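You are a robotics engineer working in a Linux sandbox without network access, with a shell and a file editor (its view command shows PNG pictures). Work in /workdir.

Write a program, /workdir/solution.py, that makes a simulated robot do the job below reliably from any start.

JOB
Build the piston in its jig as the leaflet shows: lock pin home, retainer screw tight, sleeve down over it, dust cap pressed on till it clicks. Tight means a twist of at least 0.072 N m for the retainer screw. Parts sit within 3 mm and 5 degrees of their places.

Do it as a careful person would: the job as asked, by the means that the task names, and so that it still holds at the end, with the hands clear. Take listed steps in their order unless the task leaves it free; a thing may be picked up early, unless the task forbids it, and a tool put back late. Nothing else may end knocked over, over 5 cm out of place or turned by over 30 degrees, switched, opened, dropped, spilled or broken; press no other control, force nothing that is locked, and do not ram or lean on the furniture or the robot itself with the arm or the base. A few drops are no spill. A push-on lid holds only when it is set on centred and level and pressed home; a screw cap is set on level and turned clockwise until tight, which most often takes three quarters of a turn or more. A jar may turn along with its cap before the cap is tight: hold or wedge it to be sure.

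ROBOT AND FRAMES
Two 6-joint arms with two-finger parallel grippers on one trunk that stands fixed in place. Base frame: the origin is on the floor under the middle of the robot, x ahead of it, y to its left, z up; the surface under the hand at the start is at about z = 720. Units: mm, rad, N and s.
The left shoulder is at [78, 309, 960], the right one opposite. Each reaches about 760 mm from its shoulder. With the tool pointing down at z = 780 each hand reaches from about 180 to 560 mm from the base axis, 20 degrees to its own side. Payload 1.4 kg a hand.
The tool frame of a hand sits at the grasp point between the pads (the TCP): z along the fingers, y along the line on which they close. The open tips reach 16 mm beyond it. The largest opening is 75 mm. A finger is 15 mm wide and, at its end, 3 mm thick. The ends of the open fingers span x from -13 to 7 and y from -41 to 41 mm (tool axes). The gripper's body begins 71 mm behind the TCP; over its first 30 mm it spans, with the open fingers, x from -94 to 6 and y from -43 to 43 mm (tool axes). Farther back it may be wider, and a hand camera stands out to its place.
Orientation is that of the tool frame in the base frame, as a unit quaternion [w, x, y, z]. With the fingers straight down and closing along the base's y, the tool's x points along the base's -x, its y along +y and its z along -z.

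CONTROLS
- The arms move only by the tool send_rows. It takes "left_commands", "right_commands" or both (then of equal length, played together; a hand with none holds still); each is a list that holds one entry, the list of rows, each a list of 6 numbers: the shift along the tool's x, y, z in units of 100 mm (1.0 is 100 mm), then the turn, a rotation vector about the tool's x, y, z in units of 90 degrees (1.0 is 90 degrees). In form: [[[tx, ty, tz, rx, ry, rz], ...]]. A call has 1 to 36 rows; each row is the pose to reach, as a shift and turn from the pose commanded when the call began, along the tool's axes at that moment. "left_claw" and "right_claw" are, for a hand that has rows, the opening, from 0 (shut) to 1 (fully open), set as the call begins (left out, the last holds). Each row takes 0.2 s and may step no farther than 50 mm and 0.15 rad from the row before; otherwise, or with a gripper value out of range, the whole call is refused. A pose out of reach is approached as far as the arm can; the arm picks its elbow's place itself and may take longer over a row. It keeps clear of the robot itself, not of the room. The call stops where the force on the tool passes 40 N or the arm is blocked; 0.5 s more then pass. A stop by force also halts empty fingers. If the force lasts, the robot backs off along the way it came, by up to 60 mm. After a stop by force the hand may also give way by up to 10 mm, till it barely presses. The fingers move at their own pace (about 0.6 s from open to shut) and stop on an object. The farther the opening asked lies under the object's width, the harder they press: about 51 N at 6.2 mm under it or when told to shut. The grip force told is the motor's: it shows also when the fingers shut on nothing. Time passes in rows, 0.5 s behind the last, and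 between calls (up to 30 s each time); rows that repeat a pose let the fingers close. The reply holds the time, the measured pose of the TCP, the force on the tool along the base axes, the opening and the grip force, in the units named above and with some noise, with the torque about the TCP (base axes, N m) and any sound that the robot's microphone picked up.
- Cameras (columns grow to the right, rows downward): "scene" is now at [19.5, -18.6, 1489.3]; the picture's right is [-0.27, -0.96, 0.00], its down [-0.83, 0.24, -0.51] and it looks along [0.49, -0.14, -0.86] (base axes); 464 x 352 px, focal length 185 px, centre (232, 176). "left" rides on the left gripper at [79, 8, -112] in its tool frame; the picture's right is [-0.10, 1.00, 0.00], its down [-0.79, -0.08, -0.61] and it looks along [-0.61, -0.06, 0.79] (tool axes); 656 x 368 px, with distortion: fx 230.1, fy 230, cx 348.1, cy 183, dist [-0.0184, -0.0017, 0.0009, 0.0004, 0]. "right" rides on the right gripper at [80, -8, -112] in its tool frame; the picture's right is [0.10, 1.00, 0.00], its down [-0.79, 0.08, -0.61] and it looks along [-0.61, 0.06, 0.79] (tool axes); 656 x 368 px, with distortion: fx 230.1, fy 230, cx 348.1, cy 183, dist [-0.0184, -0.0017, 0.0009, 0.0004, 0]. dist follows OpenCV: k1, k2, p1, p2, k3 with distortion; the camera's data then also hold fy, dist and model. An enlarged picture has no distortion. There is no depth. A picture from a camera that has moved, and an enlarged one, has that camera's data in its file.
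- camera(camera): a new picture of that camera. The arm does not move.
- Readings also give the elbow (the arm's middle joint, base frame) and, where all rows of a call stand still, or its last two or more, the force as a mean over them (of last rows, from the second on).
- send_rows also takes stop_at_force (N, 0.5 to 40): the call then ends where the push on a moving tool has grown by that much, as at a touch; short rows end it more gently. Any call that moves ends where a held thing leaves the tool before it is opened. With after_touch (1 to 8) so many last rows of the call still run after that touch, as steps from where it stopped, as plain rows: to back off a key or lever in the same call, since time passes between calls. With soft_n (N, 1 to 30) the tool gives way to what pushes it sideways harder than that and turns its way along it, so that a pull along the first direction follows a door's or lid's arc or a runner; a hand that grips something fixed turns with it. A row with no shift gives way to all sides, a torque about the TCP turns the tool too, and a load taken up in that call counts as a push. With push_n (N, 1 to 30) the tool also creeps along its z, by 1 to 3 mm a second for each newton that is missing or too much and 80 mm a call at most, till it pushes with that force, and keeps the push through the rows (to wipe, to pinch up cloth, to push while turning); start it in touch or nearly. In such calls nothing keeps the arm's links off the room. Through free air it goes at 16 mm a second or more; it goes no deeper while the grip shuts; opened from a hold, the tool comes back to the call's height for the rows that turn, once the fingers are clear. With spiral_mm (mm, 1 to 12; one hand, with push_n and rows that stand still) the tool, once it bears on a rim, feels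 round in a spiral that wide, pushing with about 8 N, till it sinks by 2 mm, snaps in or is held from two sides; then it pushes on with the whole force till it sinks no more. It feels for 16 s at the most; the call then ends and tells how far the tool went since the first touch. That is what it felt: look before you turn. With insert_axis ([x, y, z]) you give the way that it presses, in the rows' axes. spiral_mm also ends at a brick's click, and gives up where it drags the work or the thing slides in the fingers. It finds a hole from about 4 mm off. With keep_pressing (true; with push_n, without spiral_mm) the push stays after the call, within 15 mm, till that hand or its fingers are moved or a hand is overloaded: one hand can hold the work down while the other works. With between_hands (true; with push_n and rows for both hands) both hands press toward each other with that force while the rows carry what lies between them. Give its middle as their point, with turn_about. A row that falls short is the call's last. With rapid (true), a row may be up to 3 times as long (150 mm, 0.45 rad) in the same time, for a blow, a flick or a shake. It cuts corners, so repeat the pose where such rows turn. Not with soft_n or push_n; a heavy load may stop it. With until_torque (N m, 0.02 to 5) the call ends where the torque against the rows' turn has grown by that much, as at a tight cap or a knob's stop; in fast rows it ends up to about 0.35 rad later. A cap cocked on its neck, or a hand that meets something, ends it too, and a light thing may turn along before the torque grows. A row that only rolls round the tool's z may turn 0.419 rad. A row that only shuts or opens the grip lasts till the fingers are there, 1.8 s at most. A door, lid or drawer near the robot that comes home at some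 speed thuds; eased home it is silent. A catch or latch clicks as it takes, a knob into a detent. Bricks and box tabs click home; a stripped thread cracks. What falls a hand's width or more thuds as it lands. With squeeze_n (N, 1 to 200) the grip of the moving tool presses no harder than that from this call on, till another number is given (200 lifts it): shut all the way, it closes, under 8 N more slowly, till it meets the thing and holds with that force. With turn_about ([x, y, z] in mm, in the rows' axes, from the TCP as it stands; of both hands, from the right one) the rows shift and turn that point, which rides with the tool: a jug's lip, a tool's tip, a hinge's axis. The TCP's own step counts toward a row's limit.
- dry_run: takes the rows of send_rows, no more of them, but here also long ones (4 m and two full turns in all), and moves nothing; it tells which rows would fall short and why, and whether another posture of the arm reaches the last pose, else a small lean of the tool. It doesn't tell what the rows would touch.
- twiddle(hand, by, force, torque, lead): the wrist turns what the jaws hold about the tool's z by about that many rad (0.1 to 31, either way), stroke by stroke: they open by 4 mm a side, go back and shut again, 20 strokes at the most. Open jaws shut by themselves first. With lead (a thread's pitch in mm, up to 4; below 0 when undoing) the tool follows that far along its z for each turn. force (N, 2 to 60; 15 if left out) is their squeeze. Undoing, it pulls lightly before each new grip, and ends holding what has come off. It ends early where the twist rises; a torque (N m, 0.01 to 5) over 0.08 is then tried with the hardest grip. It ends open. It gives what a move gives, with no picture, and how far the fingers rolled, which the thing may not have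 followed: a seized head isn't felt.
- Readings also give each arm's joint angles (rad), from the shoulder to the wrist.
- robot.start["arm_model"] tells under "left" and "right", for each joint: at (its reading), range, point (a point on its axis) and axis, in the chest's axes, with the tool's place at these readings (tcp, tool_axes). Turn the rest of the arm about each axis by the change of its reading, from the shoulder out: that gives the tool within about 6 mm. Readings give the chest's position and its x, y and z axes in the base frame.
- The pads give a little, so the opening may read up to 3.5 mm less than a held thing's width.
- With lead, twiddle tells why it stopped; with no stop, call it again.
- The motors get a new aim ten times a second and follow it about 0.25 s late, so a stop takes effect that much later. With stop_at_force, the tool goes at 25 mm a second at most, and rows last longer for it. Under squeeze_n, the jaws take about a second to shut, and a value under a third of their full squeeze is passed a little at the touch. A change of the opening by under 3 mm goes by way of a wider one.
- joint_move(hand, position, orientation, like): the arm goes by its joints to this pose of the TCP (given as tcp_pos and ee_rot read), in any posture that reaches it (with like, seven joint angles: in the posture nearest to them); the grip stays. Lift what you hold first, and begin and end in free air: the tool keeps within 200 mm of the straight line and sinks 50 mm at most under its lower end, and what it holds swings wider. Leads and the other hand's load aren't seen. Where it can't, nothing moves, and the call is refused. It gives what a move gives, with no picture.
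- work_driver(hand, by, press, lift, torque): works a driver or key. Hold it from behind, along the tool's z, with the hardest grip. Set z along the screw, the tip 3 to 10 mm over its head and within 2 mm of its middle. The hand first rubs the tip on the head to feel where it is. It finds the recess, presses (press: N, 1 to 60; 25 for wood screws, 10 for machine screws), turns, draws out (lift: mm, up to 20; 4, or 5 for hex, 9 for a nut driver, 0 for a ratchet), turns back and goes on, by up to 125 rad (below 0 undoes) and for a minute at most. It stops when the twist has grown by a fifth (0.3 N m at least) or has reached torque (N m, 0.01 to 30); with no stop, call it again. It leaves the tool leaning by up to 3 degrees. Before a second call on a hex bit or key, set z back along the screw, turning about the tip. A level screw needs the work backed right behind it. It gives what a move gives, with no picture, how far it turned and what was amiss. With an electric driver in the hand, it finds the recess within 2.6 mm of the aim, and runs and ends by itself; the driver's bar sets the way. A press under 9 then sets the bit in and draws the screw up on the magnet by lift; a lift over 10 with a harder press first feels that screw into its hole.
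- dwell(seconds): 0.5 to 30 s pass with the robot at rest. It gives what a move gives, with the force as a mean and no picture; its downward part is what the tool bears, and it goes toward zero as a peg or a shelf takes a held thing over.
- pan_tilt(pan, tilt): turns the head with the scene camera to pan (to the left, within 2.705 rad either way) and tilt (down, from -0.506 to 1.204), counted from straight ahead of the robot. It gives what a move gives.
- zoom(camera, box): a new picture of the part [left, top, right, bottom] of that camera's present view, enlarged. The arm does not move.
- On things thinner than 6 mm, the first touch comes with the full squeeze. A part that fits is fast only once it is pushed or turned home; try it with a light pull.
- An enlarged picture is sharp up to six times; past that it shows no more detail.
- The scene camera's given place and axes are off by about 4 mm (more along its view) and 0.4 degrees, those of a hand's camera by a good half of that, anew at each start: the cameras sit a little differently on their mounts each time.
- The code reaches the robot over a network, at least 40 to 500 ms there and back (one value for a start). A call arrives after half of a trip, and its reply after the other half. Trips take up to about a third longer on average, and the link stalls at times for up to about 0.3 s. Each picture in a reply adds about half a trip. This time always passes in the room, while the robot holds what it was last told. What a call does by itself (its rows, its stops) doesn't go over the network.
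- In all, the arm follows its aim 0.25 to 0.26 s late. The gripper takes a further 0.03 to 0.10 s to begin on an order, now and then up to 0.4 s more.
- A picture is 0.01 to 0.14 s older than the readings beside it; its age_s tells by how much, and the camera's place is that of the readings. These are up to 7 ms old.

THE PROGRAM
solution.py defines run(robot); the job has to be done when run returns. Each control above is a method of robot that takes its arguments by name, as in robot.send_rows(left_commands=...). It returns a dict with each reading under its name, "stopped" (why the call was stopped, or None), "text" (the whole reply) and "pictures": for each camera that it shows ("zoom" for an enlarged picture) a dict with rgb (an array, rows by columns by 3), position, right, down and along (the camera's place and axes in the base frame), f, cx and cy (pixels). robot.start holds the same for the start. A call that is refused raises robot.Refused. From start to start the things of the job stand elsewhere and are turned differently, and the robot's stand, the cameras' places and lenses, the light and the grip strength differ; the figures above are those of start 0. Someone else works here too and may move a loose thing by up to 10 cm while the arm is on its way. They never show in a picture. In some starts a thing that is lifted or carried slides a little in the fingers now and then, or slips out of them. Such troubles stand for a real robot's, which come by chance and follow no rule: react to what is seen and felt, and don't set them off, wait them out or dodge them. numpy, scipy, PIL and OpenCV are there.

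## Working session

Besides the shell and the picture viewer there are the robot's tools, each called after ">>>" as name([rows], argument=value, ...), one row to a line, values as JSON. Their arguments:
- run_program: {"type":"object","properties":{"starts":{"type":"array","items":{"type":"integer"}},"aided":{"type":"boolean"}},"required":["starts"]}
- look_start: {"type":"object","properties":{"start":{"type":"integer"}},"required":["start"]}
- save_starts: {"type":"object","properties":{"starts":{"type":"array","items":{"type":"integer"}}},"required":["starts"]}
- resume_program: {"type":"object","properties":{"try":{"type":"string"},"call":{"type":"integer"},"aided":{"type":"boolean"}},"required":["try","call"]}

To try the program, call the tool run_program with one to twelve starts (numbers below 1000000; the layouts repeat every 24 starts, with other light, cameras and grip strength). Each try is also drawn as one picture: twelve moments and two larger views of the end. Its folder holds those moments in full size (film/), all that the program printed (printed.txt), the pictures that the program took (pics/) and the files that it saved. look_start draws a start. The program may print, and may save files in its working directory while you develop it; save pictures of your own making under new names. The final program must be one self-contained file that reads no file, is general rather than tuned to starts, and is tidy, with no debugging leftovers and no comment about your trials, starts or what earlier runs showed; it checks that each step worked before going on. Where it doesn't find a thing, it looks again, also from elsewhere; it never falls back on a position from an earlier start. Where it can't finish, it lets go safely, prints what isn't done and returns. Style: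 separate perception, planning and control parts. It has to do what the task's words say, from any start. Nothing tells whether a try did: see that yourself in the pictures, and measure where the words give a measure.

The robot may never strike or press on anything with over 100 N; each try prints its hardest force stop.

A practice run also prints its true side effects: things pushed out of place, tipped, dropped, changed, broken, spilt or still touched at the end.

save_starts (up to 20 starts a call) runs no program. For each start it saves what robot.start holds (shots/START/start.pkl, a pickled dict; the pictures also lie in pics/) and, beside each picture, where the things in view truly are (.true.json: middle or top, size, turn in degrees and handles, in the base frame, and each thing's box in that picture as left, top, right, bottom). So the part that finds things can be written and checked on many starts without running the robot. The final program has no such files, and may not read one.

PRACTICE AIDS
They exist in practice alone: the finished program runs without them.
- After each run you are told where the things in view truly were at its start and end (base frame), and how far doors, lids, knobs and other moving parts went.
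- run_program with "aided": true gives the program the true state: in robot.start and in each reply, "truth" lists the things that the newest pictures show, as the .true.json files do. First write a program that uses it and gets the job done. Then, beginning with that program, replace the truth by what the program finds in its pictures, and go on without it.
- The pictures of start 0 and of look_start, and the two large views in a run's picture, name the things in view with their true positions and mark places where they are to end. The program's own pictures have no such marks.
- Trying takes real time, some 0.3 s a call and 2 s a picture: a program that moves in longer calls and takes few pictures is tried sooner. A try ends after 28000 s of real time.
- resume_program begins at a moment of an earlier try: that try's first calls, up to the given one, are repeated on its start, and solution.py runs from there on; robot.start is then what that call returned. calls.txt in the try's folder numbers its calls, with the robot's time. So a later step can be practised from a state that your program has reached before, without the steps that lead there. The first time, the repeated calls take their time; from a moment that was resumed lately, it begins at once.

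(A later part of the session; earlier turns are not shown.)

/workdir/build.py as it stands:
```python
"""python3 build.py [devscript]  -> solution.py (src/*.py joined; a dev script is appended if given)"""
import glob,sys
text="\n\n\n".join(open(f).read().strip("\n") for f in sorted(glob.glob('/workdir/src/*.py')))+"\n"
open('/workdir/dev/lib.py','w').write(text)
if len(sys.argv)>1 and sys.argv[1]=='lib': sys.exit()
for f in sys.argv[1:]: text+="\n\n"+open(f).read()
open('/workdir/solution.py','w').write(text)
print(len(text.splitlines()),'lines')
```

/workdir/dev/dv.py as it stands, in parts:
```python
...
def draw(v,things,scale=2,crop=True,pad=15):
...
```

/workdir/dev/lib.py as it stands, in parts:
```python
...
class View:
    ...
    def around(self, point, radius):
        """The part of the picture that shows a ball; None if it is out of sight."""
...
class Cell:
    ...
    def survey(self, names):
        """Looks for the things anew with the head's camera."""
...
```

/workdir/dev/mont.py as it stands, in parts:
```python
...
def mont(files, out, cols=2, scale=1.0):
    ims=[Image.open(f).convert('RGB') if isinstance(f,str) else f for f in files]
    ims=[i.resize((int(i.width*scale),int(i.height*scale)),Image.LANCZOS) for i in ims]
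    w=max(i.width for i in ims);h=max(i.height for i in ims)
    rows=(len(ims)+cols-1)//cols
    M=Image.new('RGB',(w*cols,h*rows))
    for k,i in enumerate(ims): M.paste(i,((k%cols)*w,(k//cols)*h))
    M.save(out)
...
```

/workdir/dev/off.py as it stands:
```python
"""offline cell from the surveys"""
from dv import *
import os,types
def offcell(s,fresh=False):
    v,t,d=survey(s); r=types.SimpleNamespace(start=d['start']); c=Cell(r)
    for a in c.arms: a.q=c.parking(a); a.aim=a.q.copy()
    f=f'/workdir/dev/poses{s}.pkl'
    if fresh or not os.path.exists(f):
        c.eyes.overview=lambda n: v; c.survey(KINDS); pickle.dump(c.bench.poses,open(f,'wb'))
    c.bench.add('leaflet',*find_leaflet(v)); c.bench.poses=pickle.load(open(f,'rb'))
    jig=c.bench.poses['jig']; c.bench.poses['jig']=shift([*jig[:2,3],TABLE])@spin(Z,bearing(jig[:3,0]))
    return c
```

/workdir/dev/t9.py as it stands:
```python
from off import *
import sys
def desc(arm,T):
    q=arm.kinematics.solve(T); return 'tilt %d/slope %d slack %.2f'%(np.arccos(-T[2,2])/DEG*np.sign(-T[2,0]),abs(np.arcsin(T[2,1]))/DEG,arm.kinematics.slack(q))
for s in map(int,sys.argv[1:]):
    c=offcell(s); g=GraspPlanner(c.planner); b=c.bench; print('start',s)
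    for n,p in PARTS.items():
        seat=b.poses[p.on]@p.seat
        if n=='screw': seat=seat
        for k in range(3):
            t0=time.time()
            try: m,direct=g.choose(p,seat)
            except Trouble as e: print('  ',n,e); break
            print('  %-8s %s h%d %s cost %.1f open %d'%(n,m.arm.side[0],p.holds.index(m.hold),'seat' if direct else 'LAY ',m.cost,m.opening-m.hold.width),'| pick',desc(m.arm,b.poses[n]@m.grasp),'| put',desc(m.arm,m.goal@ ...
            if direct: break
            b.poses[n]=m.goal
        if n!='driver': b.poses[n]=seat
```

View /tmp/a.png

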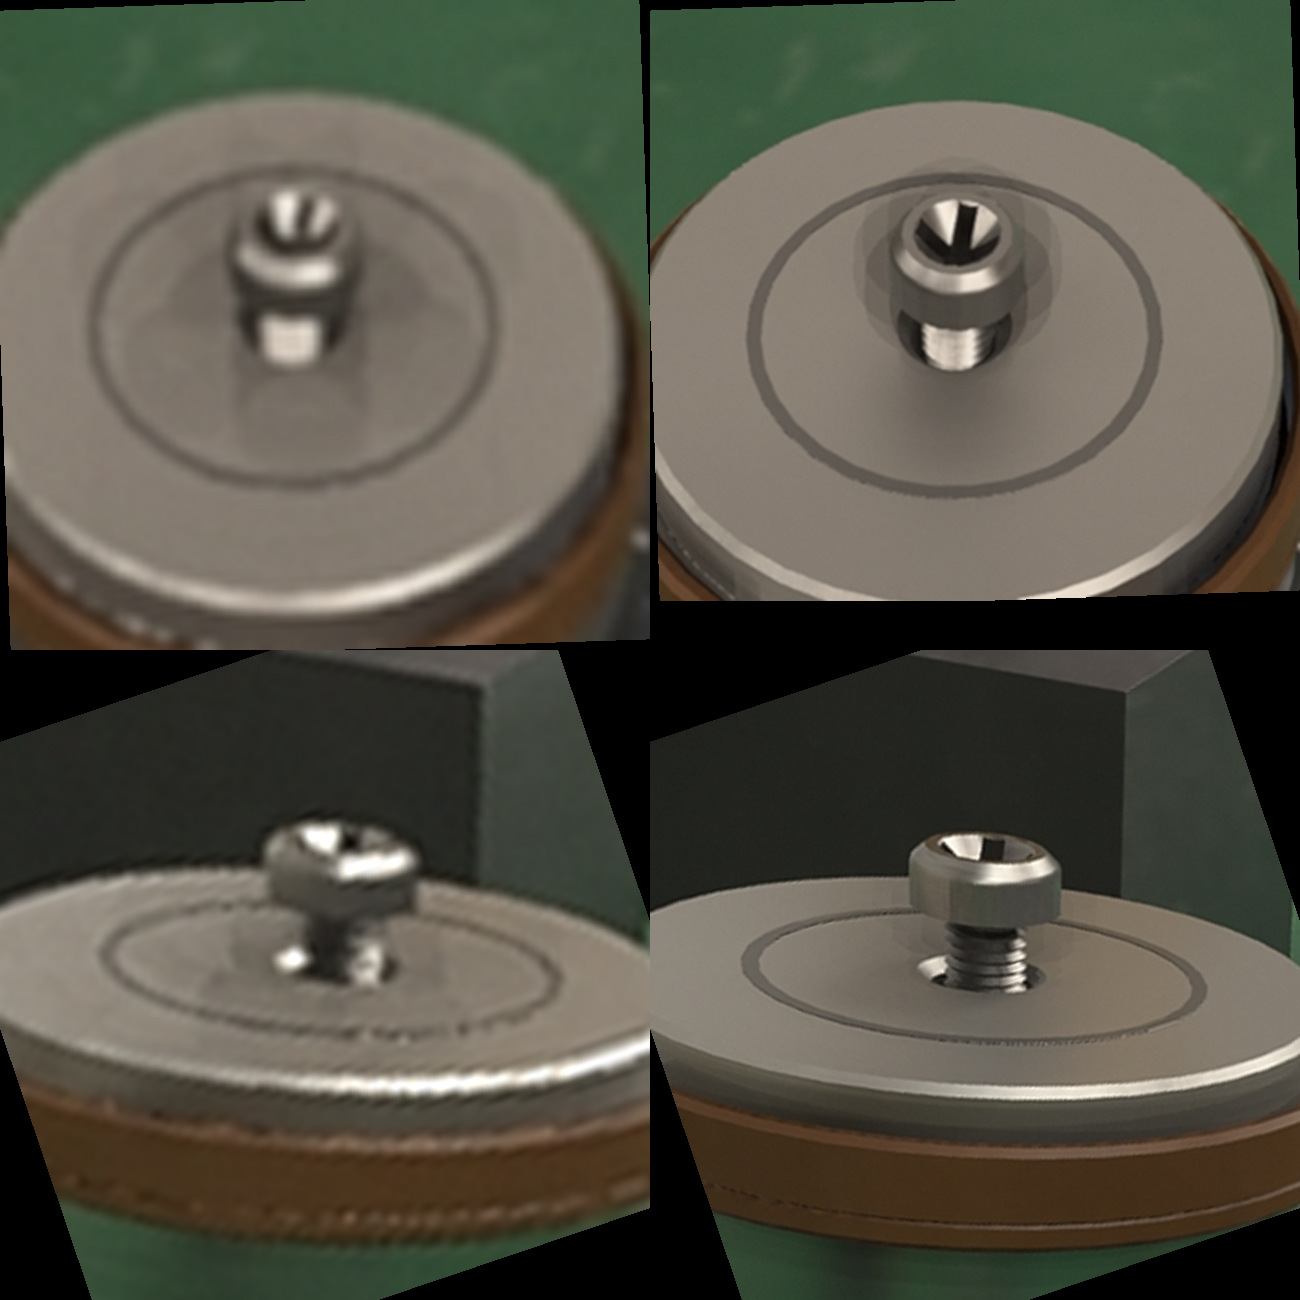

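```bash
cd /workdir; grep -v -E "reg |load |seated" runs/025_start0/printed.txt | head -190 | cut -c1-150
```

```text
[47 0s] choose rod right hold 0 seat cost 4.8 spare 17 tilt -38 slope 2 | tilt 48 slope 0
[49 168s] examine rod right True moved [-1.02 -0.72  0.  ] turn [-0.87  1.81 -0.13] dz 2.9 scores [0.55]
[50 171s] line r off [-1.24 -0.98  0.65] rot [-0.13 -0.22 -0.06]
[51 173s] line r off [ 1.01  2.8  -0.06] rot [ 0.36 -0.22  0.31]
[52 173s] examine rod right True moved [ 0.01 -2.57  0.  ] turn [-4.74  1.2  -0.3 ] dz 1.9 scores [0.42 0.4  0.24 0.22 0.29]
[53 181s] line r off [1.41 1.01 1.42] rot [ 0.44 -0.37 -0.1 ]
[54 183s] advance (-0.3,) off [ 0.8  -0.01  0.53] rot [ 0.23 -0.2  -0.23]
[55 185s] jaws r 0 -> 45.7
[56 188s] line r off [-1.53 -3.47 -5.86] rot [-0.63  0.44 -0.08]
== checkpoint has_rod call 57 t 188 cpu 7
[63 211s] measure rod tip [ 0.4  -5.62 70.19] axis [0.09 3.18] spin -179.5
[64 215s] line r off [-2.01 -2.07 -7.08] rot [-0.35  1.19 -0.45]
[67 223s] line_up True lead 1 miss [-0.22  0.55 -0.24  0.1   0.34 -0.25]
[71 223s] measure rod tip [ 3.97 -0.92 70.79] axis [-0.93 -0.17] spin 179.8
[72 228s] line_up True lead 1 miss [ 0.35  0.87  0.07 -0.08  0.03  0.13]
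[76 228s] measure rod tip [ 2.56  0.31 69.97] axis [-0.88 -0.46] spin 180.0
[76 228s] line_up False lead 1 miss [-1.05 -0.11  0.65 -0.55  0.28  0.07]
[77 233s] advance (1.0,) off [-1.15 -0.59  0.33] rot [ 0.28  0.23 -0.09]
[78 235s]   lean F 0.0 off [-1.93  0.06  5.17] rot [ 0.19  0.52 -0.24] read [ 0.1 -1.7  4.4]
[79 236s]   lean F 0.0 off [-1.58  0.14  8.47] rot [ 0.21  0.38 -0.09] read [-1.1 -1.4  4.1]
[80 238s]   lean F 1.0 off [-1.26 -0.24  1.28] rot [ 0.15  0.32 -0.  ] read [-2.8  0.6  2.9]
[81 242s]   lean F 2.0 off [-1.29 -3.93 -6.22] rot [-1.01 -0.21  0.7 ] read [ 0.4 -0.5  4.6]
[82 244s]   lean F 0.1 off [-1.06 -3.43  8.67] rot [-0.63 -0.14  0.66] read [-1.6 -3.3  4.4]
[83 246s]   lean F 1.0 off [-1.48 -1.73  1.48] rot [-0.32 -0.13  0.77] read [-0.5 -1.3  4.6]
[84 250s]   lean F 2.1 off [-1.72 -1.11  1.13] rot [-0.3  -0.06  0.63] read [-1.  -2.4  6.3]
[85 253s]   lean F 2.4 off [ -0.78   1.63 -10.51] rot [-0.21 -0.19  0.99] read [-2.  -2.3  1.7]
[86 255s]   lean F 1.1 off [-1.38  1.17  1.23] rot [-0.02 -0.16  0.83] read [ 2.4 -1.7  5.2]
[87 259s]   lean F 2.1 off [-0.89 -0.44 -0.9 ] rot [-0.43 -0.12  0.68] read [-1.1  0.5  4.4]
[88 261s]   lean F 0.2 off [-1.48  2.21  9.03] rot [ 0.87 -0.12  0.67] read [ 0.4 -3.1  5.9]
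[89 263s]   lean F 1.0 off [-1.76  3.76  1.58] rot [ 0.76 -0.05  0.88] read [-4.5 -1.3  4.5]
[90 266s]   lean F 2.2 off [-1.01  0.17  0.7 ] rot [ 0.24 -0.01  0.41] read [-3.3  1.2  4.7]
[91 270s]   lean F 2.3 off [-0.84 -1.93 -2.17] rot [-0.42 -0.22  0.65] read [-2.1  0.2  5.8]
[92 272s]   lean F 1.0 off [-1.35 -0.2   2.39] rot [-0.11 -0.09  0.71] read [-3.  -0.6  3.5]
[93 275s]   lean F 2.1 off [-1.08 -0.64  0.34] rot [-0.3  -0.15  0.57] read [-4.9 -0.5  5.5]
[94 277s]   lean F 0.2 off [-1.18  0.09  9.19] rot [-0.1 -0.2  0.7] read [-2.9 -1.9  4.8]
[95 279s]   lean F 1.0 off [-1.06  0.16  2.17] rot [-0.05 -0.16  0.69] read [-4.5 -0.1  3.2]
[96 283s]   lean F 2.1 off [-1.31 -0.47  1.41] rot [-0.28 -0.1   0.49] read [-0.8 -1.2  5.2]
[97 286s]   lean F 2.2 off [-0.33  0.55 -5.8 ] rot [-0.38 -0.37  0.73] read [-4.7  0.1  3. ]
[98 288s]   lean F 1.0 off [-1.03  0.87  2.21] rot [-0.28 -0.27  0.71] read [-2.8 -0.6  3.1]
[99 292s]   lean F 2.1 off [-0.68 -0.49 -6.82] rot [-0.6  -0.05  0.61] read [-3.4  1.2  3.6]
[100 294s]   lean F 0.2 off [-1.35  1.01  9.16] rot [0.09 0.02 0.59] read [-1.7 -2.4  4.1]
[101 296s]   lean F 1.0 off [-1.43  1.26  2.06] rot [ 0.15 -0.02  0.62] read [-1.8 -0.1  4. ]
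[102 299s]   lean F 2.1 off [-0.96  0.16 -3.66] rot [-0.13 -0.09  0.66] read [-1.  -0.1  5.8]
[103 301s]   lean F 0.2 off [-1.45  1.43  4.03] rot [ 0.11 -0.06  0.67] read [ 0.5 -1.4  5.2]
[104 303s]   lean F 1.0 off [-1.49  1.74  2.21] rot [0.28 0.02 0.61] read [-1.   0.7  4.9]
[105 307s]   lean F 2.2 off [-0.98  0.73  1.04] rot [ 0.03 -0.12  0.62] read [-2.8  1.2  6.7]
[106 310s]   lean F 2.3 off [-0.54  0.91  0.55] rot [-0.02 -0.31  0.79] read [-5.1 -0.1  6.4]
[107 314s]   lean F 2.5 off [-0.51  0.69  0.47] rot [-0.11 -0.31  0.73] read [-2.2  1.5  6.3]
[108 318s]   lean F 2.0 off [-1.61  1.67  2.07] rot [0.1  0.06 0.46] read [-2.8  0.2  5.8]
[109 321s]   lean F 2.3 off [-0.89  1.19  1.67] rot [-0.09 -0.19  0.65] read [-3.   1.1  6.4]
[109 321s] feed True left 0.9
[114 322s] measure rod tip [-0.96  1.55  5.15] axis [-0.09  1.09] spin -179.1
== checkpoint in_rod call 114 t 322 cpu 21
[116 331s] jaws r 57.1 -> 56.8
[117 334s] line r off [-1.05  0.8  -1.51] rot [-0.02  0.33  0.07]
[121 334s] inspect rod [0.24 0.07 0.01 0.5  0.08 0.  ] edges [0.51 0.51]
== checkpoint rod call 121 t 334 cpu 24
[121 334s] choose pin left hold 0 seat cost 4.3 spare 18 tilt 26 slope 0 | tilt 37 slope 10
[124 349s] examine pin left True moved [-0.85 -0.68  0.  ] turn [-0.11 -0.09 -2.34] dz 1.4 scores [0.54 0.35]
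[125 352s] line l off [ 3.36 -2.36  0.86] rot [-0.83 -0.81 -0.49]
[126 354s] line l off [-2.66  0.58 -1.01] rot [0.04 0.44 0.41]
[127 354s] examine pin left True moved [-0.92 -1.52  0.  ] turn [-0.28 -0.18 -1.65] dz 0.2 scores [0.55 0.37]
[128 357s] line l off [ 1.47 -1.81  2.43] rot [-0.41 -0.08 -0.28]
[129 360s] advance (-0.3,) off [-0.09 -1.2   0.06] rot [-0.33  0.36 -0.23]
[130 362s] jaws l 0 -> 20.6
[131 364s] line l off [-0.96  0.92 -1.61] rot [0.13 0.41 0.01]
== checkpoint has_pin call 132 t 364 cpu 27
[138 384s] measure pin tip [  4.6   -1.03 -71.57] axis [ 1.69 -0.54] spin -10.1
[139 391s] line l off [ 2.01 -2.7   2.71] rot [-0.44 -0.27 -0.  ]
[140 393s] line_up True lead 0 miss [-0.07  0.21 -0.61  0.28 -0.69 -0.03]
[144 393s] measure pin tip [  1.1   -5.37 -62.13] axis [ 1.38 -1.04] spin -10.3
[152 419s] line_up True lead 0 miss [-0.08  0.11 -0.21  0.01 -0.56  0.17]
[156 419s] measure pin tip [ -0.66  -4.35 -61.32] axis [-0.14 -0.61] spin -9.9
[165 444s] line_up True lead 0 miss [-0.4   0.59  0.58  0.17  1.36 -0.64]
[169 444s] measure pin tip [  0.84  -6.78 -62.01] axis [-0.68 -0.38] spin -10.3
[179 472s] line_up True lead 0 miss [-0.05  0.11  0.91 -0.21  1.43 -0.81]
[180 474s] advance (1.0,) off [-1.05  2.46 -0.88] rot [ 0.26 -1.34  1.11]
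[181 476s]   lean F 0.0 off [-2.3   2.32 -1.  ] rot [ 0.41  0.39 -0.13] read [-2.4  3.6  0.3]
[182 478s]   lean F 0.0 off [-2.    2.21 -1.1 ] rot [ 0.47  0.37 -0.27] read [-3.7  3.6 -0.3]
[183 480s]   lean F 0.0 off [-0.91  1.34 -1.34] rot [ 0.41  0.23 -0.21] read [-4.7  4.9  0.6]
[184 482s]   lean F 0.0 off [-2.44  1.58 -1.33] rot [ 0.53  0.37 -0.13] read [-5.1  3.7  0.9]
[185 484s]   lean F 0.0 off [-1.62  1.44 -1.11] rot [0.3  0.22 0.06] read [-3.   3.5  0.4]
[185 484s] feed True left 0.6
[190 485s] measure pin tip [  0.87   0.2  -23.29] axis [0.19 0.03] spin -9.7
== checkpoint in_pin call 190 t 485 cpu 47
[192 493s] jaws l 32.5 -> 32.7
[193 496s] line l off [-2.14  1.81 -5.33] rot [ 0.57  0.47 -0.32]
[197 496s] inspect pin [  1.12  -0.1  -23.47   0.69  -2.51   0.31] edges [0.43 0.46]
== checkpoint set_pin call 197 t 496 cpu 49
[197 496s] push left cost 4.8 z [ 0.88 -0.38 -0.28] y [0.39 0.25 0.89] lever [0.94]
[199 505s] jaws l 0 -> 0.2
[202 519s] line l off [-0.58  0.05  0.28] rot [-0.02 -0.34  0.26]
[202 519s] line_up True lead 0 miss [ 0.35 -0.18 -0.31  0.    0.17 -0.12]
[203 521s]   lean F 0.0 off [-2.55 -0.8  -3.84] rot [ 0.3   0.25 -0.55] read [ 1.1 -1.7 -2.2]
[204 523s]   lean F 0.0 off [-1.17  1.27 -2.82] rot [ 0.3   0.17 -0.01] read [-0.4  1.4 -0.8]
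[205 525s]   lean F 0.0 off [-1.2  -3.97  1.47] rot [-0.01 -0.17 -0.49] read [-2.5  1.7  1.7]
[206 527s]   lean F 0.0 off [-4.15 -4.72  0.72] rot [-0.17  0.17 -1.  ] read [-3.4  2.2  1.6]
[207 529s]   lean F 0.0 off [-0.41 -0.41  0.94] rot [-0.2   0.03 -0.23] read [-1.3  1.3  3.1]
[208 531s]   lean F 0.0 off [-0.93 -2.    0.59] rot [ 0.02 -0.05 -0.36] read [-2.6  2.5  2.9]
[209 533s]   lean F 0.0 off [-1.28 -2.27 -0.99] rot [ 0.29  0.17 -0.72] read [-2.7  2.1  2. ]
[210 535s]   lean F 0.0 off [-5.06 -2.03 -2.2 ] rot [ 0.29  0.21 -0.52] read [-5.   2.8  3.5]
[211 537s]   lean F 1.0 off [-1.07 -1.35 -1.29] rot [ 0.09 -0.04 -0.45] read [-0.9 -2.8 -1.2]
[212 540s]   lean F 2.1 off [-0.37  0.5   1.25] rot [ 0.61 -0.69  0.13] read [-3.1 -1.3 -3. ]
[213 542s]   lean F 0.2 off [-5.29 -2.23 -1.73] rot [ 0.16  0.08 -0.22] read [-4.3  2.8  2. ]
[214 544s]   lean F 1.0 off [-2.53 -1.94 -0.24] rot [ 0.1   0.03 -0.13] read [-2.3 -1.7 -1.8]
[215 548s]   lean F 2.1 off [-2.12  0.7   0.42] rot [ 1.14 -0.51  0.13] read [-3.3 -2.  -2.1]
[216 551s]   lean F 2.1 off [-2.04  0.95  0.29] rot [-0.77 -0.1   1.07] read [-5.7  0.5 -0.8]
[217 555s]   lean F 2.0 off [-2.07  0.7   0.83] rot [ 0.85 -0.56  0.34] read [-4.7 -1.6 -1.3]
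[218 558s]   lean F 3.0 off [-1.77  0.67  1.2 ] rot [-0.81 -0.21  1.03] read [-4.9  0.3 -2.2]
[219 562s]   lean F 4.6 off [-1.35  0.99  1.14] rot [ 0.8  -0.6   0.44] read [-7.1  2.4 -0.9]
[220 566s]   lean F 6.8 off [-0.86  1.47  1.73] rot [ 0.79 -0.64  0.55] read [-8.  -0.5 -2.2]
[221 569s]   lean F 10.2 off [0.11 1.94 2.12] rot [ 0.76 -0.74  0.62] read [-9.1 -2.1 -3.5]
[221 569s] feed True left 1.0
[223 573s] line l off [ 0.23  2.64 -5.13] rot [0.31 0.2  0.4 ]
[228 580s] inspect pin [ 0.28  0.63  0.16 -1.99  1.42 -0.  ] edges [0.57 0.5 ]
== checkpoint pin call 228 t 580 cpu 56
[228 580s] choose seal right hold 0 seat cost 1.9 spare 17 tilt 14 slope 0 | tilt 14 slope 0
[231 596s] jaws r 75.0 -> 75.1
[233 599s] examine seal right True moved [-0.03 -0.73  0.  ] turn [-0.01  0.42  0.01] dz 0.2 scores [0.62]
[234 601s] line r off [ 2.82 -1.57  4.67] rot [-0.16 -0.87 -0.16]
[235 603s] line r off [ 1.83 -1.41 -0.47] rot [-0.13 -0.45 -0.07]
[236 603s] examine seal right True moved [-0.01  0.63  0.  ] turn [-0.05  0.3   0.05] dz -1.1 scores [0.69]
[237 606s] line r off [ 0.01 -0.79 -0.  ] rot [-0.05  0.03  0.07]
[238 608s] jaws r 0 -> 48.1
[239 611s] line r off [-3.49 -0.01 -3.85] rot [ 0.09  0.95 -0.1 ]
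== checkpoint has_seal call 240 t 611 cpu 60
[246 630s] measure seal tip [ 7.35  1.38 12.05] axis [-0.88  1.5 ] spin -140.8
[247 636s] line r off [-1.58 -2.01 -2.22] rot [-0.21  0.48 -0.43]
[253 651s] line_up True lead 1 miss [ 0.48 -0.4  -0.33 -0.62 -0.31  0.17]
[257 651s] measure seal tip [-1.75 -1.81 10.  ] axis [0.46 1.18] spin -140.0
[265 674s] line_up True lead 1 miss [ 1.13 -0.33 -0.49 -0.38 -0.22  0.52]
[269 674s] measure seal tip [-1.04 -0.6  10.68] axis [0.36 0.8 ] spin -140.4
[271 682s] line_up True lead 1 miss [-0.21  0.47 -0.72 -0.68 -0.26  0.6 ]
[275 682s] measure seal tip [-1.76 -0.9  11.54] axis [0.6  0.83] spin -140.6
[275 682s] line_up False lead 1 miss [ 0.58 -0.45 -0.62 -0.62 -0.04  0.61]
[276 686s] advance (1.0,) off [-1.62 -0.22 -0.03] rot [ 0.42  0.66 -0.55]
[276 686s] feed True left 0.9
[281 687s] measure seal tip [1.2  0.06 0.63] axis [-0.99  0.44] spin -140.5
== checkpoint in_seal call 281 t 687 cpu 73
[283 693s] jaws r 58.6 -> 59.0
[284 696s] line r off [-4.18 -0.94 -7.94] rot [-0.55  1.38  0.08]
[288 696s] inspect seal [-0.28  0.77  0.02  1.13 -0.23 -0.54] edges [0.56 0.58]
== checkpoint seal call 288 t 696 cpu 75
[288 696s] choose retainer right hold 0 seat cost 2.9 spare 18 tilt 20 slope 0 | tilt 19 slope 0
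[290 708s] jaws r 75.0 -> 74.8
[292 715s] examine retainer right True moved [ -2.88 -10.5    0.  ] turn [-0.12 -0.03 -0.  ] dz -1.2 scores [0.76]
[293 717s] line r off [ 0.19 -2.54  0.76] rot [-0.36  0.09 -0.12]
[294 719s] line r off [-0.59 -1.73  1.21] rot [-0.24 -0.35  0.08]
[295 719s] examine retainer right True moved [ 0.5  -0.15  0.  ] turn [-0.23 -0.17  0.05] dz -0.4 scores [0.79]
[296 721s] line r off [-1.72 -1.45 -2.09] rot [ 0.14  0.36 -0.55]
[297 723s] line r off [-3.71 -0.77 -4.53] rot [0.15 0.96 0.09]
[298 725s] line r off [ 0.52 -1.61 -0.82] rot [-0.02 -0.1  -0.29]
[299 727s] line r off [-0.67 -1.01 -1.52] rot [ 0.    0.07 -0.27]
[300 729s] line r off [ 2.93 -1.3   4.38] rot [-0.14 -0.47 -0.16]
[301 731s] advance (-0.3,) off [ 0.47 -1.53  0.52] rot [ 0.01  0.1  -0.3 ]
[302 733s] jaws r 0 -> 43.0
[303 736s] line r off [-3.38  0.54 -3.29] rot [ 0.1   0.64 -0.01]
== checkpoint has_retainer call 304 t 736 cpu 77
[310 758s] measure retainer tip [-2.11 -3.85 18.81] axis [0.29 0.34] spin 59.9
[311 762s] line r off [0.02 1.14 1.32] rot [ 0.12  0.22 -0.21]
[314 770s] line_up True lead 1 miss [-0.76 -0.44 -0.58 -0.15  0.05  0.4 ]
[318 770s] measure retainer tip [ 3.08 -0.13 11.31] axis [-0.83 -0.16] spin 59.6
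[321 780s] line_up True lead 1 miss [-0.88  0.07  0.75 -0.02 -0.4  -0.57]
[325 780s] measure retainer tip [ 1.39 -0.43  7.35] axis [-0.33  0.07] spin 60.5
[325 780s] line_up False lead 1 miss [-0.53 -0.38  0.91  0.04 -0.35 -0.51]
[326 784s] advance (1.0,) off [0.3  0.56 2.58] rot [ 0.06 -0.07  0.5 ]
[327 786s] advance (3.0,) off [0.11 0.11 1.12] rot [-0.03  0.06  0.47]
[329 789s] line r off [-1.11  0.63 -2.76] rot [ 0.16  0.32 -0.25]
[333 789s] measure retainer tip [-1.62  1.69 11.91] axis [ 0.48 -0.76] spin 59.6
[341 815s] line_up True lead 1 miss [-0.47  1.   -0.69  0.19 -0.74 -1.26]
[345 815s] measure retainer tip [ 2.83 -1.53 10.47] axis [-0.34  0.27] spin 61.2
[347 822s] line_up True lead 1 miss [-0.54  0.42  0.    0.45 -0.3   0.06]
[351 822s] measure retainer tip [ 1.17 -2.32  9.58] axis [0.04 0.51] spin 59.8
[354 832s] line_up True lead 1 miss [ 0.85  0.5  -0.23  0.16 -0.54 -0.24]
[358 832s] measure retainer tip [ 1.43 -0.08  9.07] axis [-0.14 -0.07] spin 60.2
[358 832s] line_up False lead 1 miss [ 0.78 -0.78  0.04  0.06 -0.57 -0.22]
[359 836s] advance (1.0,) off [0.48 1.24 0.8 ] rot [-0.05  0.37  0.33]
[359 836s] feed True left 0.8
[364 838s] measure retainer tip [1.01 0.02 3.63] axis [ 0.34 -0.12] spin 60.2
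== checkpoint in_retainer call 364 t 838 cpu 97
[366 846s] jaws r 54.2 -> 54.2
[367 849s] line r off [ 0.3  -0.08 -1.55] rot [-0.07  0.22 -0.01]
[371 849s] inspect retainer [-0.   -0.07  0.37 -0.05 -0.29 -0.  ] edges [0.63 0.6 ]
== checkpoint retainer call 371 t 849 cpu 98
[371 849s] choose screw right hold 0 seat cost 2.4 spare 18 tilt 24 slope 0 | tilt 24 slope 0
[373 861s] jaws r 75.0 -> 74.8
[375 864s] examine screw right True moved [-1.98  0.5   0.  ] turn [0.13 0.   0.  ] dz -0.4 scores [0.75]
[376 866s] line r off [ 2.57 -0.18 -0.69] rot [-0.03 -0.16 -0.5 ]
[377 868s] line r off [ 0.43 -0.67 -0.38] rot [-0.05 -0.05 -0.27]
[378 868s] examine screw right True moved [-0.74 -0.14  0.  ] turn [-0.14  0.01  0.01] dz 0.0 scores [0.75]
```

```bash
cd /workdir; python3 build.py lib; cd dev; cat dv.py t10.py t15.py; time python3 t9.py 0 1 2 3 4 5 6 7 8 9 10 11 2>&1 | grep -v driver
```

```text
"""dev helpers on top of lib.py"""
from lib import *
import pickle,glob,inspect,time
from PIL import Image
from mont import mont
np.set_printoptions(precision=2,suppress=True,linewidth=190)
def campose(p): return frame(Rotation.from_matrix(np.array([p["right"],p["down"],p["along"]]).T).as_matrix(),p["position"])
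def mkview(p): return View(p['rgb'],p['f'],(p['cx'],p['cy']),campose(p))
def load(f): return mkview(pickle.load(open(f,'rb')))
JIG={0:(530,-150),7:(530,-150),8:(530,-150),9:(530,-150),1:(580,-200),2:(480,-150),5:(480,-150),3:(530,50),4:(530,-100),11:(530,-100),6:(480,-100),10:(480,0)}
def jigpose(s): return shift([JIG[s][0]-10,JIG[s][1],720])
def survey(s):
    d=pickle.load(open(f'/workdir/runs/015_start{s}/survey.pkl','rb')); t=d['tiles']
    v=mkview(dict(t[0],rgb=np.vstack([np.hstack([x['rgb'] for x in t[i:i+3]]) for i in (0,3)])))
    return v,{x['name'].split()[-1]:x for x in d['truth']},d
def draw(v,things,scale=2,crop=True,pad=15):
    im=cv2.resize(v.rgb,None,fx=scale,fy=scale,interpolation=cv2.INTER_CUBIC); U=[]
    for k,(shape,T) in enumerate(things):
        _,uv,n,W,ok=v.outline(shape,T); uv=uv[ok]; U.append(uv)
        for p in (uv+.5)*scale-.5: cv2.circle(im,(int(round(p[0])),int(round(p[1]))),1 if scale>2.5 else 0,[(255,255,0),(0,255,255),(255,0,255)][k%3],-1)
    U=np.vstack(U) if U else []
    if crop and len(U):
        lo=np.maximum((U.min(0)-pad)*scale,0).astype(int); hi=((U.max(0)+pad)*scale).astype(int); im=im[lo[1]:hi[1],lo[0]:hi[0]]
    return Image.fromarray(im)
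def sheet(ims,out='/tmp/a.png',cols=5,size=300):
    mont([i.resize((max(1,int(i.width*size/max(i.size))),max(1,int(i.height*size/max(i.size)))),Image.LANCZOS) for i in ims],out,cols)
def bundle(make,free,views,Ts,priors,reaches=(6,4,3,2.5,2,2),psig=2.,par=None):
    """shape parameters shared, one pose per view (priors: information matrices)"""
    par=dict({k:p.default for k,p in inspect.signature(make).parameters.items()},**(par or {})); p0=dict(par); free=free or list(par); Ts=list(Ts); T0=list(Ts); F=len(free)
    for reach in reaches:
        sh=make(**par); H=np.eye(F)/psig**2; b=np.array([p0[f]-par[f] for f in free])/psig**2; others=[]; keep=[]
        for f in free:
            for e in (.01,-.01):
                o=make(**{**par,f:par[f]+e})
                if len(o.edges(np.ones(3)*99))==len(sh.edges(np.ones(3)*99)): break
            others.append((o,e))
        for k,(v,T) in enumerate(zip(views,Ts)):
            T=Ts[k]=Fit([v],sh,T,priors[k],(reach,),T0[k]).pose; m=Fit.match(v,sh,T,reach)
            if not m: continue
            _,P,px,n,w=m; M=inv(v.pose)@T; eye=inv(M)[:3,3]; E=sh.edges(eye)[:,:3]
            i=np.array([np.abs(E-p).sum(1).argmin() for p in P]); L=place(M,P); r=((px-v.pixels(L))*n).sum(1)
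            a=np.c_[n,-(n*L[:,:2]).sum(1)/L[:,2]]*v.focal/L[:,2:]@M[:3,:3]
            J=np.c_[np.array([((o.edges(eye)[i,:3]-P)/e*a).sum(1) for o,e in others]).T,a,np.cross(P,a)]
            w=.25*w/(1+(r/(.35*reach))**2)**2; A=J.T@(J*w[:,None]); g=J.T@(w*r); A[F:,F:]+=priors[k]; g[F:]-=priors[k]@untwist(inv(T0[k])@T)
            S=np.linalg.solve(A[F:,F:],A[F:,:F]); H+=A[:F,:F]-A[:F,F:]@S; b+=g[:F]-S.T@g[F:]; keep.append((k,S))
        x=np.linalg.solve(H,b)
        for j,f in enumerate(free): par[f]+=x[j]
        for k,S in keep: Ts[k]=Ts[k]@twist(-S@x)
    sd=np.sqrt(np.diag(np.linalg.inv(H))); sh=make(**par)
    print(make.__name__,', '.join(f"{f}={par[f]:.2f}" for f in free),'\n  sd',sd,'edges',np.array([Fit.judge(v,sh,T)[0] for v,T in zip(views,Ts)]))
    return par,Ts
def register(v,T0,reach=40):
    sh=jig_shape(); c=T0[:3,3]
    P=slide(v,sh,shift(c)@spin(v.pose[:3,2],np.array([-4,0,4])*DEG),reach)
    if not P: return None
    f=max((Fit([v],sh,T,belief(T,15,.1),(12,10,8,6,4,3,2,2)) for T in P[:2]),key=lambda f:f.score)
    return f
from off import *
def why(c,arm,T,opening):
    b=c.bench; q=arm.model.solve(T)
    if np.isnan(q).any(): return 'nan'
    C,R=arm.model.balls(q,opening); D={k:min((pr.moved(Tk).distance(C)-R)[3:].min() for pr in b.shapes[k].prisms) for k,Tk in b.poses.items()}; D['table']=(C[:,2]-R-720).min(); D['room']=min((pr.distance(C)-R)[3:].min() for pr in ROOM)
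    k=min(D,key=D.get); return '%s %.1f'%(k,D[k])
if __name__=='__main__':
  for s,n in ((4,'rod'),(7,'pin')):
    c=offcell(s); v,t,d=survey(s); g=GraspPlanner(c.planner); b=c.bench; p=PARTS[n]; T=b.poses[n]
    print(s,n,T[:3,3],T[:3,2],T[:3,0],'jig',b.poses['jig'][:3,3])
    for arm in c.arms:
      for h in p.holds:
        P=T@h.grasps; e=g.ease(arm,P); ok=np.isfinite(e)
        if not ok.any(): continue
        q=arm.model.solve(P[ok]); cl=c.planner.clearance(arm,q,h.width+7,alone=True); 
        for i in np.argsort(-cl)[:4]:
            t=P[ok][i]
            print('  ',arm.side,h.width,ok.sum(),'tilt %d'%(np.arccos(-t[2,2])/DEG),'slope %d'%(np.arcsin(t[2,1])/DEG),[why(c,arm,shift(z*Z)@t,h.width+7) for z in (0,9,30)],why(c,arm,t,h.width))
from off import *
for s in (0,1,2,3,4,6,10):
    c=offcell(s); j=c.bench.poses['jig']; 
    for n in ('rod','pin','seal','retainer'): c.bench.poses[n]=c.bench.poses[PARTS[n].on]@PARTS[n].seat
    seat=c.bench.poses['retainer']@PARTS['screw'].seat
    t=time.time(); arm,P=c.grasps.choose_stroke(seat); q=arm.model.solve(P)
    print(s,arm.side,len(P),'tilt',np.arccos(-P[0][2,2])/DEG,'\n',q[[0,len(P)//2,-1]]/DEG,arm.kinematics.slack(q).min(),time.time()-t)
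start 0
  rod      r h0 seat cost 4.7 open 17 | pick tilt -38/slope 4 slack 0.69 | put tilt 48/slope 0 slack 0.52 0.4s
  pin      l h0 seat cost 4.5 open 18 | pick tilt 28/slope 0 slack 0.84 | put tilt 37/slope 10 slack 0.44 0.3s
  seal     r h0 seat cost 1.9 open 17 | pick tilt 14/slope 0 slack 1.08 | put tilt 14/slope 0 slack 0.71 0.3s
  retainer r h0 seat cost 2.6 open 18 | pick tilt 19/slope 0 slack 1.23 | put tilt 19/slope 0 slack 0.87 0.3s
  screw    r h0 seat cost 2.0 open 18 | pick tilt 24/slope 0 slack 0.91 | put tilt 25/slope 0 slack 1.02 0.3s
  sleeve   l h0 seat cost 4.2 open 15 | pick tilt 45/slope 0 slack 1.10 | put tilt 45/slope 0 slack 0.50 0.2s
  cap      l h0 seat cost 3.4 open 17 | pick tilt 45/slope 0 slack 1.12 | put tilt 45/slope 0 slack 0.46 0.3s
start 1
  rod      r h0 seat cost 3.6 open 17 | pick tilt -34/slope 1 slack 0.55 | put tilt 40/slope 0 slack 1.21 0.3s
  pin      r h0 LAY  cost 6.9 open 18 | pick tilt 4/slope 0 slack 0.90 | put tilt 6/slope 0 slack 0.53 1.0s
  pin      r h0 seat cost 4.2 open 18 | pick tilt 9/slope 0 slack 0.58 | put tilt 14/slope 0 slack 0.91 0.3s
  seal     r h0 seat cost 1.9 open 17 | pick tilt 20/slope 0 slack 1.21 | put tilt 19/slope 0 slack 0.69 0.3s
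  retainer r h0 seat cost 2.7 open 18 | pick tilt 19/slope 0 slack 1.12 | put tilt 19/slope 0 slack 0.68 0.3s
  screw    r h0 seat cost 2.9 open 18 | pick tilt 45/slope 0 slack 0.52 | put tilt 45/slope 0 slack 1.25 0.1s
  sleeve   r h0 seat cost 2.3 open 15 | pick tilt 25/slope 0 slack 0.45 | put tilt 25/slope 0 slack 0.87 0.3s
  cap      r h0 seat cost 2.4 open 17 | pick tilt 25/slope 0 slack 1.27 | put tilt 25/slope 0 slack 0.83 0.4s
start 2
  rod      r h3 LAY  cost 8.1 open 18 | pick tilt 41/slope 3 slack 0.55 | put tilt 40/slope 4 slack 0.73 1.5s
  rod      l h0 seat cost 4.5 open 17 | pick tilt -37/slope 0 slack 0.54 | put tilt 48/slope 0 slack 0.54 0.4s
  pin      l h0 LAY  cost 7.0 open 18 | pick tilt 23/slope 0 slack 0.58 | put tilt 26/slope 0 slack 0.92 0.9s
  pin      r h0 seat cost 4.0 open 18 | pick tilt 8/slope 0 slack 0.71 | put tilt 14/slope 0 slack 1.13 0.2s
  seal     r h0 seat cost 1.8 open 17 | pick tilt 14/slope 0 slack 1.06 | put tilt 14/slope 0 slack 0.86 0.4s
  retainer r h0 seat cost 2.5 open 18 | pick tilt 14/slope 0 slack 0.98 | put tilt 14/slope 0 slack 0.84 0.4s
  screw    r h0 seat cost 1.9 open 18 | pick tilt 15/slope 0 slack 1.08 | put tilt 14/slope 0 slack 0.83 0.4s
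  sleeve   l h0 seat cost 3.4 open 15 | pick tilt 40/slope 0 slack 1.14 | put tilt 40/slope 0 slack 0.65 0.3s
  cap      r h0 seat cost 2.4 open 17 | pick tilt 15/slope 0 slack 0.94 | put tilt 14/slope 0 slack 0.77 0.5s
start 3
  rod      l h0 seat cost 5.3 open 17 | pick tilt 40/slope 1 slack 0.82 | put tilt -40/slope 0 slack 0.37 0.4s
  pin      l h0 seat cost 3.9 open 18 | pick tilt 14/slope 0 slack 0.89 | put tilt 21/slope 0 slack 1.06 0.3s
  seal     r h0 seat cost 2.3 open 17 | pick tilt 29/slope 0 slack 0.97 | put tilt 30/slope 0 slack 0.63 0.4s
  retainer r h0 seat cost 3.1 open 18 | pick tilt 29/slope 0 slack 0.94 | put tilt 30/slope 0 slack 0.62 0.3s
  screw    l h0 seat cost 2.1 open 18 | pick tilt 20/slope 0 slack 1.07 | put tilt 19/slope 0 slack 0.69 0.4s
  sleeve   l h0 seat cost 1.8 open 15 | pick tilt 20/slope 0 slack 0.89 | put tilt 19/slope 0 slack 0.69 0.5s
  cap      l h0 seat cost 2.8 open 17 | pick tilt 35/slope 0 slack 0.73 | put tilt 35/slope 0 slack 1.16 0.2s
start 4
   rod no hand can get at the rod
  pin      l h0 seat cost 3.8 open 18 | pick tilt 26/slope 0 slack 1.06 | put tilt 36/slope 0 slack 0.57 0.3s
  seal     r h0 seat cost 1.9 open 17 | pick tilt 19/slope 0 slack 0.94 | put tilt 19/slope 0 slack 0.80 0.4s
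  retainer r h0 seat cost 2.7 open 18 | pick tilt 14/slope 0 slack 1.03 | put tilt 14/slope 0 slack 0.59 0.4s
  screw    r h0 seat cost 2.1 open 18 | pick tilt 30/slope 0 slack 1.26 | put tilt 30/slope 0 slack 1.13 0.3s
  sleeve   l h0 seat cost 3.5 open 15 | pick tilt 40/slope 0 slack 0.81 | put tilt 40/slope 0 slack 0.64 0.3s
  cap      r h0 seat cost 2.7 open 17 | pick tilt 30/slope 0 slack 0.58 | put tilt 30/slope 0 slack 1.07 0.4s
start 5
  rod      r h0 seat cost 6.6 open 17 | pick tilt 27/slope 8 slack 1.11 | put tilt -59/slope 0 slack 0.26 0.3s
  pin      r h0 seat cost 3.8 open 18 | pick tilt 9/slope 0 slack 1.09 | put tilt 14/slope 0 slack 1.15 0.3s
  seal     r h0 seat cost 1.9 open 17 | pick tilt 19/slope 0 slack 0.96 | put tilt 19/slope 0 slack 1.03 0.4s
  retainer r h0 seat cost 2.5 open 18 | pick tilt 14/slope 0 slack 1.08 | put tilt 14/slope 0 slack 0.87 0.3s
  screw    r h0 seat cost 2.1 open 18 | pick tilt 9/slope 0 slack 0.65 | put tilt 10/slope 0 slack 0.71 0.4s
  sleeve   r h0 seat cost 1.8 open 15 | pick tilt 20/slope 0 slack 0.68 | put tilt 19/slope 0 slack 1.00 0.5s
  cap      l h0 seat cost 3.0 open 17 | pick tilt 40/slope 0 slack 1.21 | put tilt 40/slope 0 slack 0.71 0.3s
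start 6
  rod      r h0 LAY  cost 6.5 open 17 | pick tilt 18/slope 4 slack 0.85 | put tilt 18/slope 0 slack 1.14 1.5s
  rod      l h0 seat cost 4.5 open 17 | pick tilt -29/slope 0 slack 0.57 | put tilt 56/slope 0 slack 0.59 0.4s
  pin      r h0 seat cost 3.9 open 18 | pick tilt 6/slope 0 slack 0.83 | put tilt 14/slope 0 slack 1.06 0.3s
  seal     r h0 seat cost 2.1 open 17 | pick tilt 9/slope 0 slack 0.61 | put tilt 10/slope 0 slack 0.64 0.4s
  retainer r h0 seat cost 2.8 open 18 | pick tilt 9/slope 0 slack 0.61 | put tilt 10/slope 0 slack 0.63 0.4s
  screw    r h0 seat cost 2.5 open 18 | pick tilt 30/slope 0 slack 0.43 | put tilt 30/slope 0 slack 1.24 0.3s
  sleeve   r h0 seat cost 1.9 open 15 | pick tilt 20/slope 0 slack 0.50 | put tilt 19/slope 0 slack 0.93 0.4s
  cap      l h0 seat cost 2.8 open 17 | pick tilt 35/slope 0 slack 1.17 | put tilt 35/slope 0 slack 0.74 0.3s
start 7
  rod      l h0 LAY  cost 6.5 open 17 | pick tilt 9/slope 0 slack 0.75 | put tilt 10/slope 0 slack 0.84 1.8s
  rod      l h0 seat cost 4.5 open 17 | pick tilt -30/slope 9 slack 0.47 | put tilt 56/slope 0 slack 0.72 0.4s
   pin no hand can get at the pin
  seal     r h0 seat cost 1.9 open 17 | pick tilt 15/slope 0 slack 1.08 | put tilt 14/slope 0 slack 0.72 0.3s
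  retainer r h0 seat cost 2.6 open 18 | pick tilt 14/slope 0 slack 1.01 | put tilt 14/slope 0 slack 0.71 0.3s
  screw    r h0 seat cost 1.9 open 18 | pick tilt 20/slope 0 slack 1.16 | put tilt 19/slope 0 slack 0.87 0.5s
  sleeve   r h0 seat cost 1.6 open 15 | pick tilt 15/slope 0 slack 1.07 | put tilt 14/slope 0 slack 0.69 0.4s
  cap      r h0 seat cost 2.4 open 17 | pick tilt 20/slope 0 slack 1.21 | put tilt 19/slope 0 slack 0.80 0.5s
start 8
  rod      l h0 seat cost 5.7 open 17 | pick tilt -21/slope 0 slack 0.36 | put tilt 64/slope 0 slack 0.51 0.4s
  pin      r h0 seat cost 4.6 open 18 | pick tilt -1/slope 0 slack 0.34 | put tilt 7/slope 0 slack 0.79 0.3s
  seal     r h0 seat cost 1.9 open 17 | pick tilt 24/slope 0 slack 1.24 | put tilt 25/slope 0 slack 1.04 0.3s
  retainer r h0 seat cost 2.6 open 18 | pick tilt 19/slope 0 slack 1.18 | put tilt 19/slope 0 slack 0.86 0.3s
  screw    r h0 seat cost 1.9 open 18 | pick tilt 19/slope 0 slack 1.18 | put tilt 19/slope 0 slack 0.85 0.3s
  sleeve   r h0 seat cost 2.9 open 15 | pick tilt 29/slope 0 slack 0.31 | put tilt 30/slope 0 slack 1.18 0.2s
  cap      r h0 seat cost 2.8 open 17 | pick tilt 35/slope 0 slack 0.67 | put tilt 35/slope 0 slack 1.28 0.4s
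start 9
  rod      r h0 LAY  cost 7.0 open 17 | pick tilt -15/slope 0 slack 0.82 | put tilt -17/slope 9 slack 0.72 1.4s
  rod      r h0 seat cost 4.5 open 17 | pick tilt -37/slope 0 slack 0.73 | put tilt 48/slope 0 slack 0.52 0.4s
  pin      r h1 LAY  cost 8.4 open 17 | pick tilt 29/slope 0 slack 0.83 | put tilt 6/slope 5 slack 0.89 0.6s
  pin      r h0 seat cost 3.8 open 18 | pick tilt 9/slope 0 slack 0.91 | put tilt 14/slope 0 slack 1.00 0.2s
  seal     r h0 seat cost 1.9 open 17 | pick tilt 15/slope 0 slack 0.96 | put tilt 14/slope 0 slack 0.70 0.3s
  retainer r h0 seat cost 2.7 open 18 | pick tilt 14/slope 0 slack 0.82 | put tilt 14/slope 0 slack 0.68 0.3s
  screw    r h0 seat cost 1.9 open 18 | pick tilt 19/slope 0 slack 1.26 | put tilt 19/slope 0 slack 0.85 0.4s
  sleeve   r h0 seat cost 2.1 open 15 | pick tilt 25/slope 0 slack 0.63 | put tilt 25/slope 0 slack 1.01 0.3s
  cap      l h0 seat cost 3.5 open 17 | pick tilt 45/slope 0 slack 1.04 | put tilt 45/slope 0 slack 0.44 0.1s
start 10
  rod      l h0 seat cost 4.8 open 17 | pick tilt -31/slope 0 slack 0.41 | put tilt 56/slope 0 slack 0.49 0.2s
  pin      r h0 seat cost 5.0 open 18 | pick tilt 12/slope 9 slack 0.33 | put tilt 14/slope 0 slack 0.85 0.1s
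  seal     r h0 seat cost 2.0 open 17 | pick tilt 19/slope 0 slack 0.90 | put tilt 19/slope 0 slack 0.78 0.4s
  retainer r h0 seat cost 2.8 open 18 | pick tilt 14/slope 0 slack 0.84 | put tilt 14/slope 0 slack 0.55 0.4s
  screw    r h0 seat cost 2.7 open 18 | pick tilt 24/slope 0 slack 0.85 | put tilt 25/slope 0 slack 0.94 0.3s
  sleeve   l h0 seat cost 1.9 open 15 | pick tilt 20/slope 0 slack 0.69 | put tilt 19/slope 0 slack 0.76 0.4s
  cap      l h0 seat cost 2.8 open 17 | pick tilt 35/slope 0 slack 0.71 | put tilt 35/slope 0 slack 1.21 0.2s
start 11
  rod      l h0 LAY  cost 6.6 open 17 | pick tilt 34/slope 0 slack 1.01 | put tilt 34/slope 0 slack 1.22 0.8s
  rod      r h0 seat cost 4.5 open 17 | pick tilt -37/slope 0 slack 0.74 | put tilt 48/slope 0 slack 0.54 0.3s
  pin      r h1 LAY  cost 8.9 open 17 | pick tilt 20/slope 2 slack 0.27 | put tilt 11/slope 5 slack 1.03 0.5s
  pin      r h0 seat cost 3.9 open 18 | pick tilt 9/slope 0 slack 1.09 | put tilt 14/slope 0 slack 0.93 0.3s
  seal     r h0 seat cost 1.9 open 17 | pick tilt 19/slope 0 slack 1.05 | put tilt 19/slope 0 slack 0.81 0.3s
  retainer r h0 seat cost 2.7 open 18 | pick tilt 19/slope 0 slack 1.19 | put tilt 19/slope 0 slack 0.80 0.3s
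  screw    r h0 seat cost 1.9 open 18 | pick tilt 19/slope 0 slack 1.25 | put tilt 19/slope 0 slack 0.79 0.4s
  sleeve   l h0 seat cost 3.4 open 15 | pick tilt 39/slope 0 slack 1.19 | put tilt 40/slope 0 slack 0.64 0.2s
  cap      r h0 seat cost 2.8 open 17 | pick tilt 35/slope 0 slack 0.63 | put tilt 35/slope 0 slack 1.23 0.4s
real	0m54.697s
user	0m41.542s
sys	0m12.926s
```

```bash
cd /workdir/dev; python3 t10.py; cat > t18.py <<'E'
from off import *
import sys
ims=[]
for s in map(int,sys.argv[1:]):
    c=offcell(s); v,t,d=survey(s); j=c.bench.poses['jig'][:3,3]
    w=v.around(j+[0,30,20],190); ims.append(draw(w,[],650/max(w.size),False))
mont(ims,'/tmp/a.png',2)
E
python3 t18.py 4 7 9 11
```

```text
4 rod [749.21 196.03 743.47] [0.79 0.6  0.08] [-0.6  0.8  0. ] jig [530.26 -99.89 720.  ]
   left 47.1 21 tilt 51 slope -39 ['table -1.2', 'rod -2.3', 'rod -3.3'] rod 0.1
   left 47.1 21 tilt 55 slope -49 ['table -3.7', 'rod -3.3', 'rod -4.3'] table -1.1
   left 47.1 21 tilt 62 slope -49 ['table -3.7', 'rod -3.3', 'rod -4.8'] fork -1.5
   left 47.1 21 tilt 58 slope -49 ['table -3.8', 'rod -3.3', 'rod -4.5'] table -1.1
7 pin [626.3  -88.67 731.88] [ 0.75  0.65 -0.15] [-0.11 -0.1  -0.99] jig [ 519.57 -140.08  720.  ]
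   left 22.5 52 tilt 39 slope -39 ['table -1.1', 'pin -2.2', 'pin 5.0'] pin 0.0
   left 22.5 52 tilt 41 slope 39 ['table -1.5', 'pin -1.9', 'pin 6.1'] jig -2.3
   left 22.5 52 tilt 44 slope 39 ['table -2.0', 'pin -2.1', 'pin 5.3'] pin 0.0
   left 22.5 52 tilt 49 slope -49 ['table -2.4', 'pin -3.3', 'pin 2.7'] fork -0.9
   left 23.3 2 tilt 50 slope -8 ['rest -1.4', 'pin 3.9', 'pin 19.1'] rest -1.4
   left 23.3 2 tilt 60 slope -8 ['rest -19.4', 'rest -18.7', 'rest -1.7'] rest -19.4
   right 22.5 41 tilt 38 slope 19 ['table 1.5', 'pin 0.7', 'pin 9.9'] pin 0.0
   right 22.5 41 tilt 35 slope 9 ['jig 0.3', 'pin 2.2', 'pin 12.9'] pin 0.0
   right 22.5 41 tilt 44 slope 19 ['jig -0.7', 'jig 0.0', 'pin 9.9'] jig -0.7
   right 22.5 41 tilt 48 slope 29 ['table -0.7', 'pin -0.8', 'pin 6.9'] pin 0.1
```

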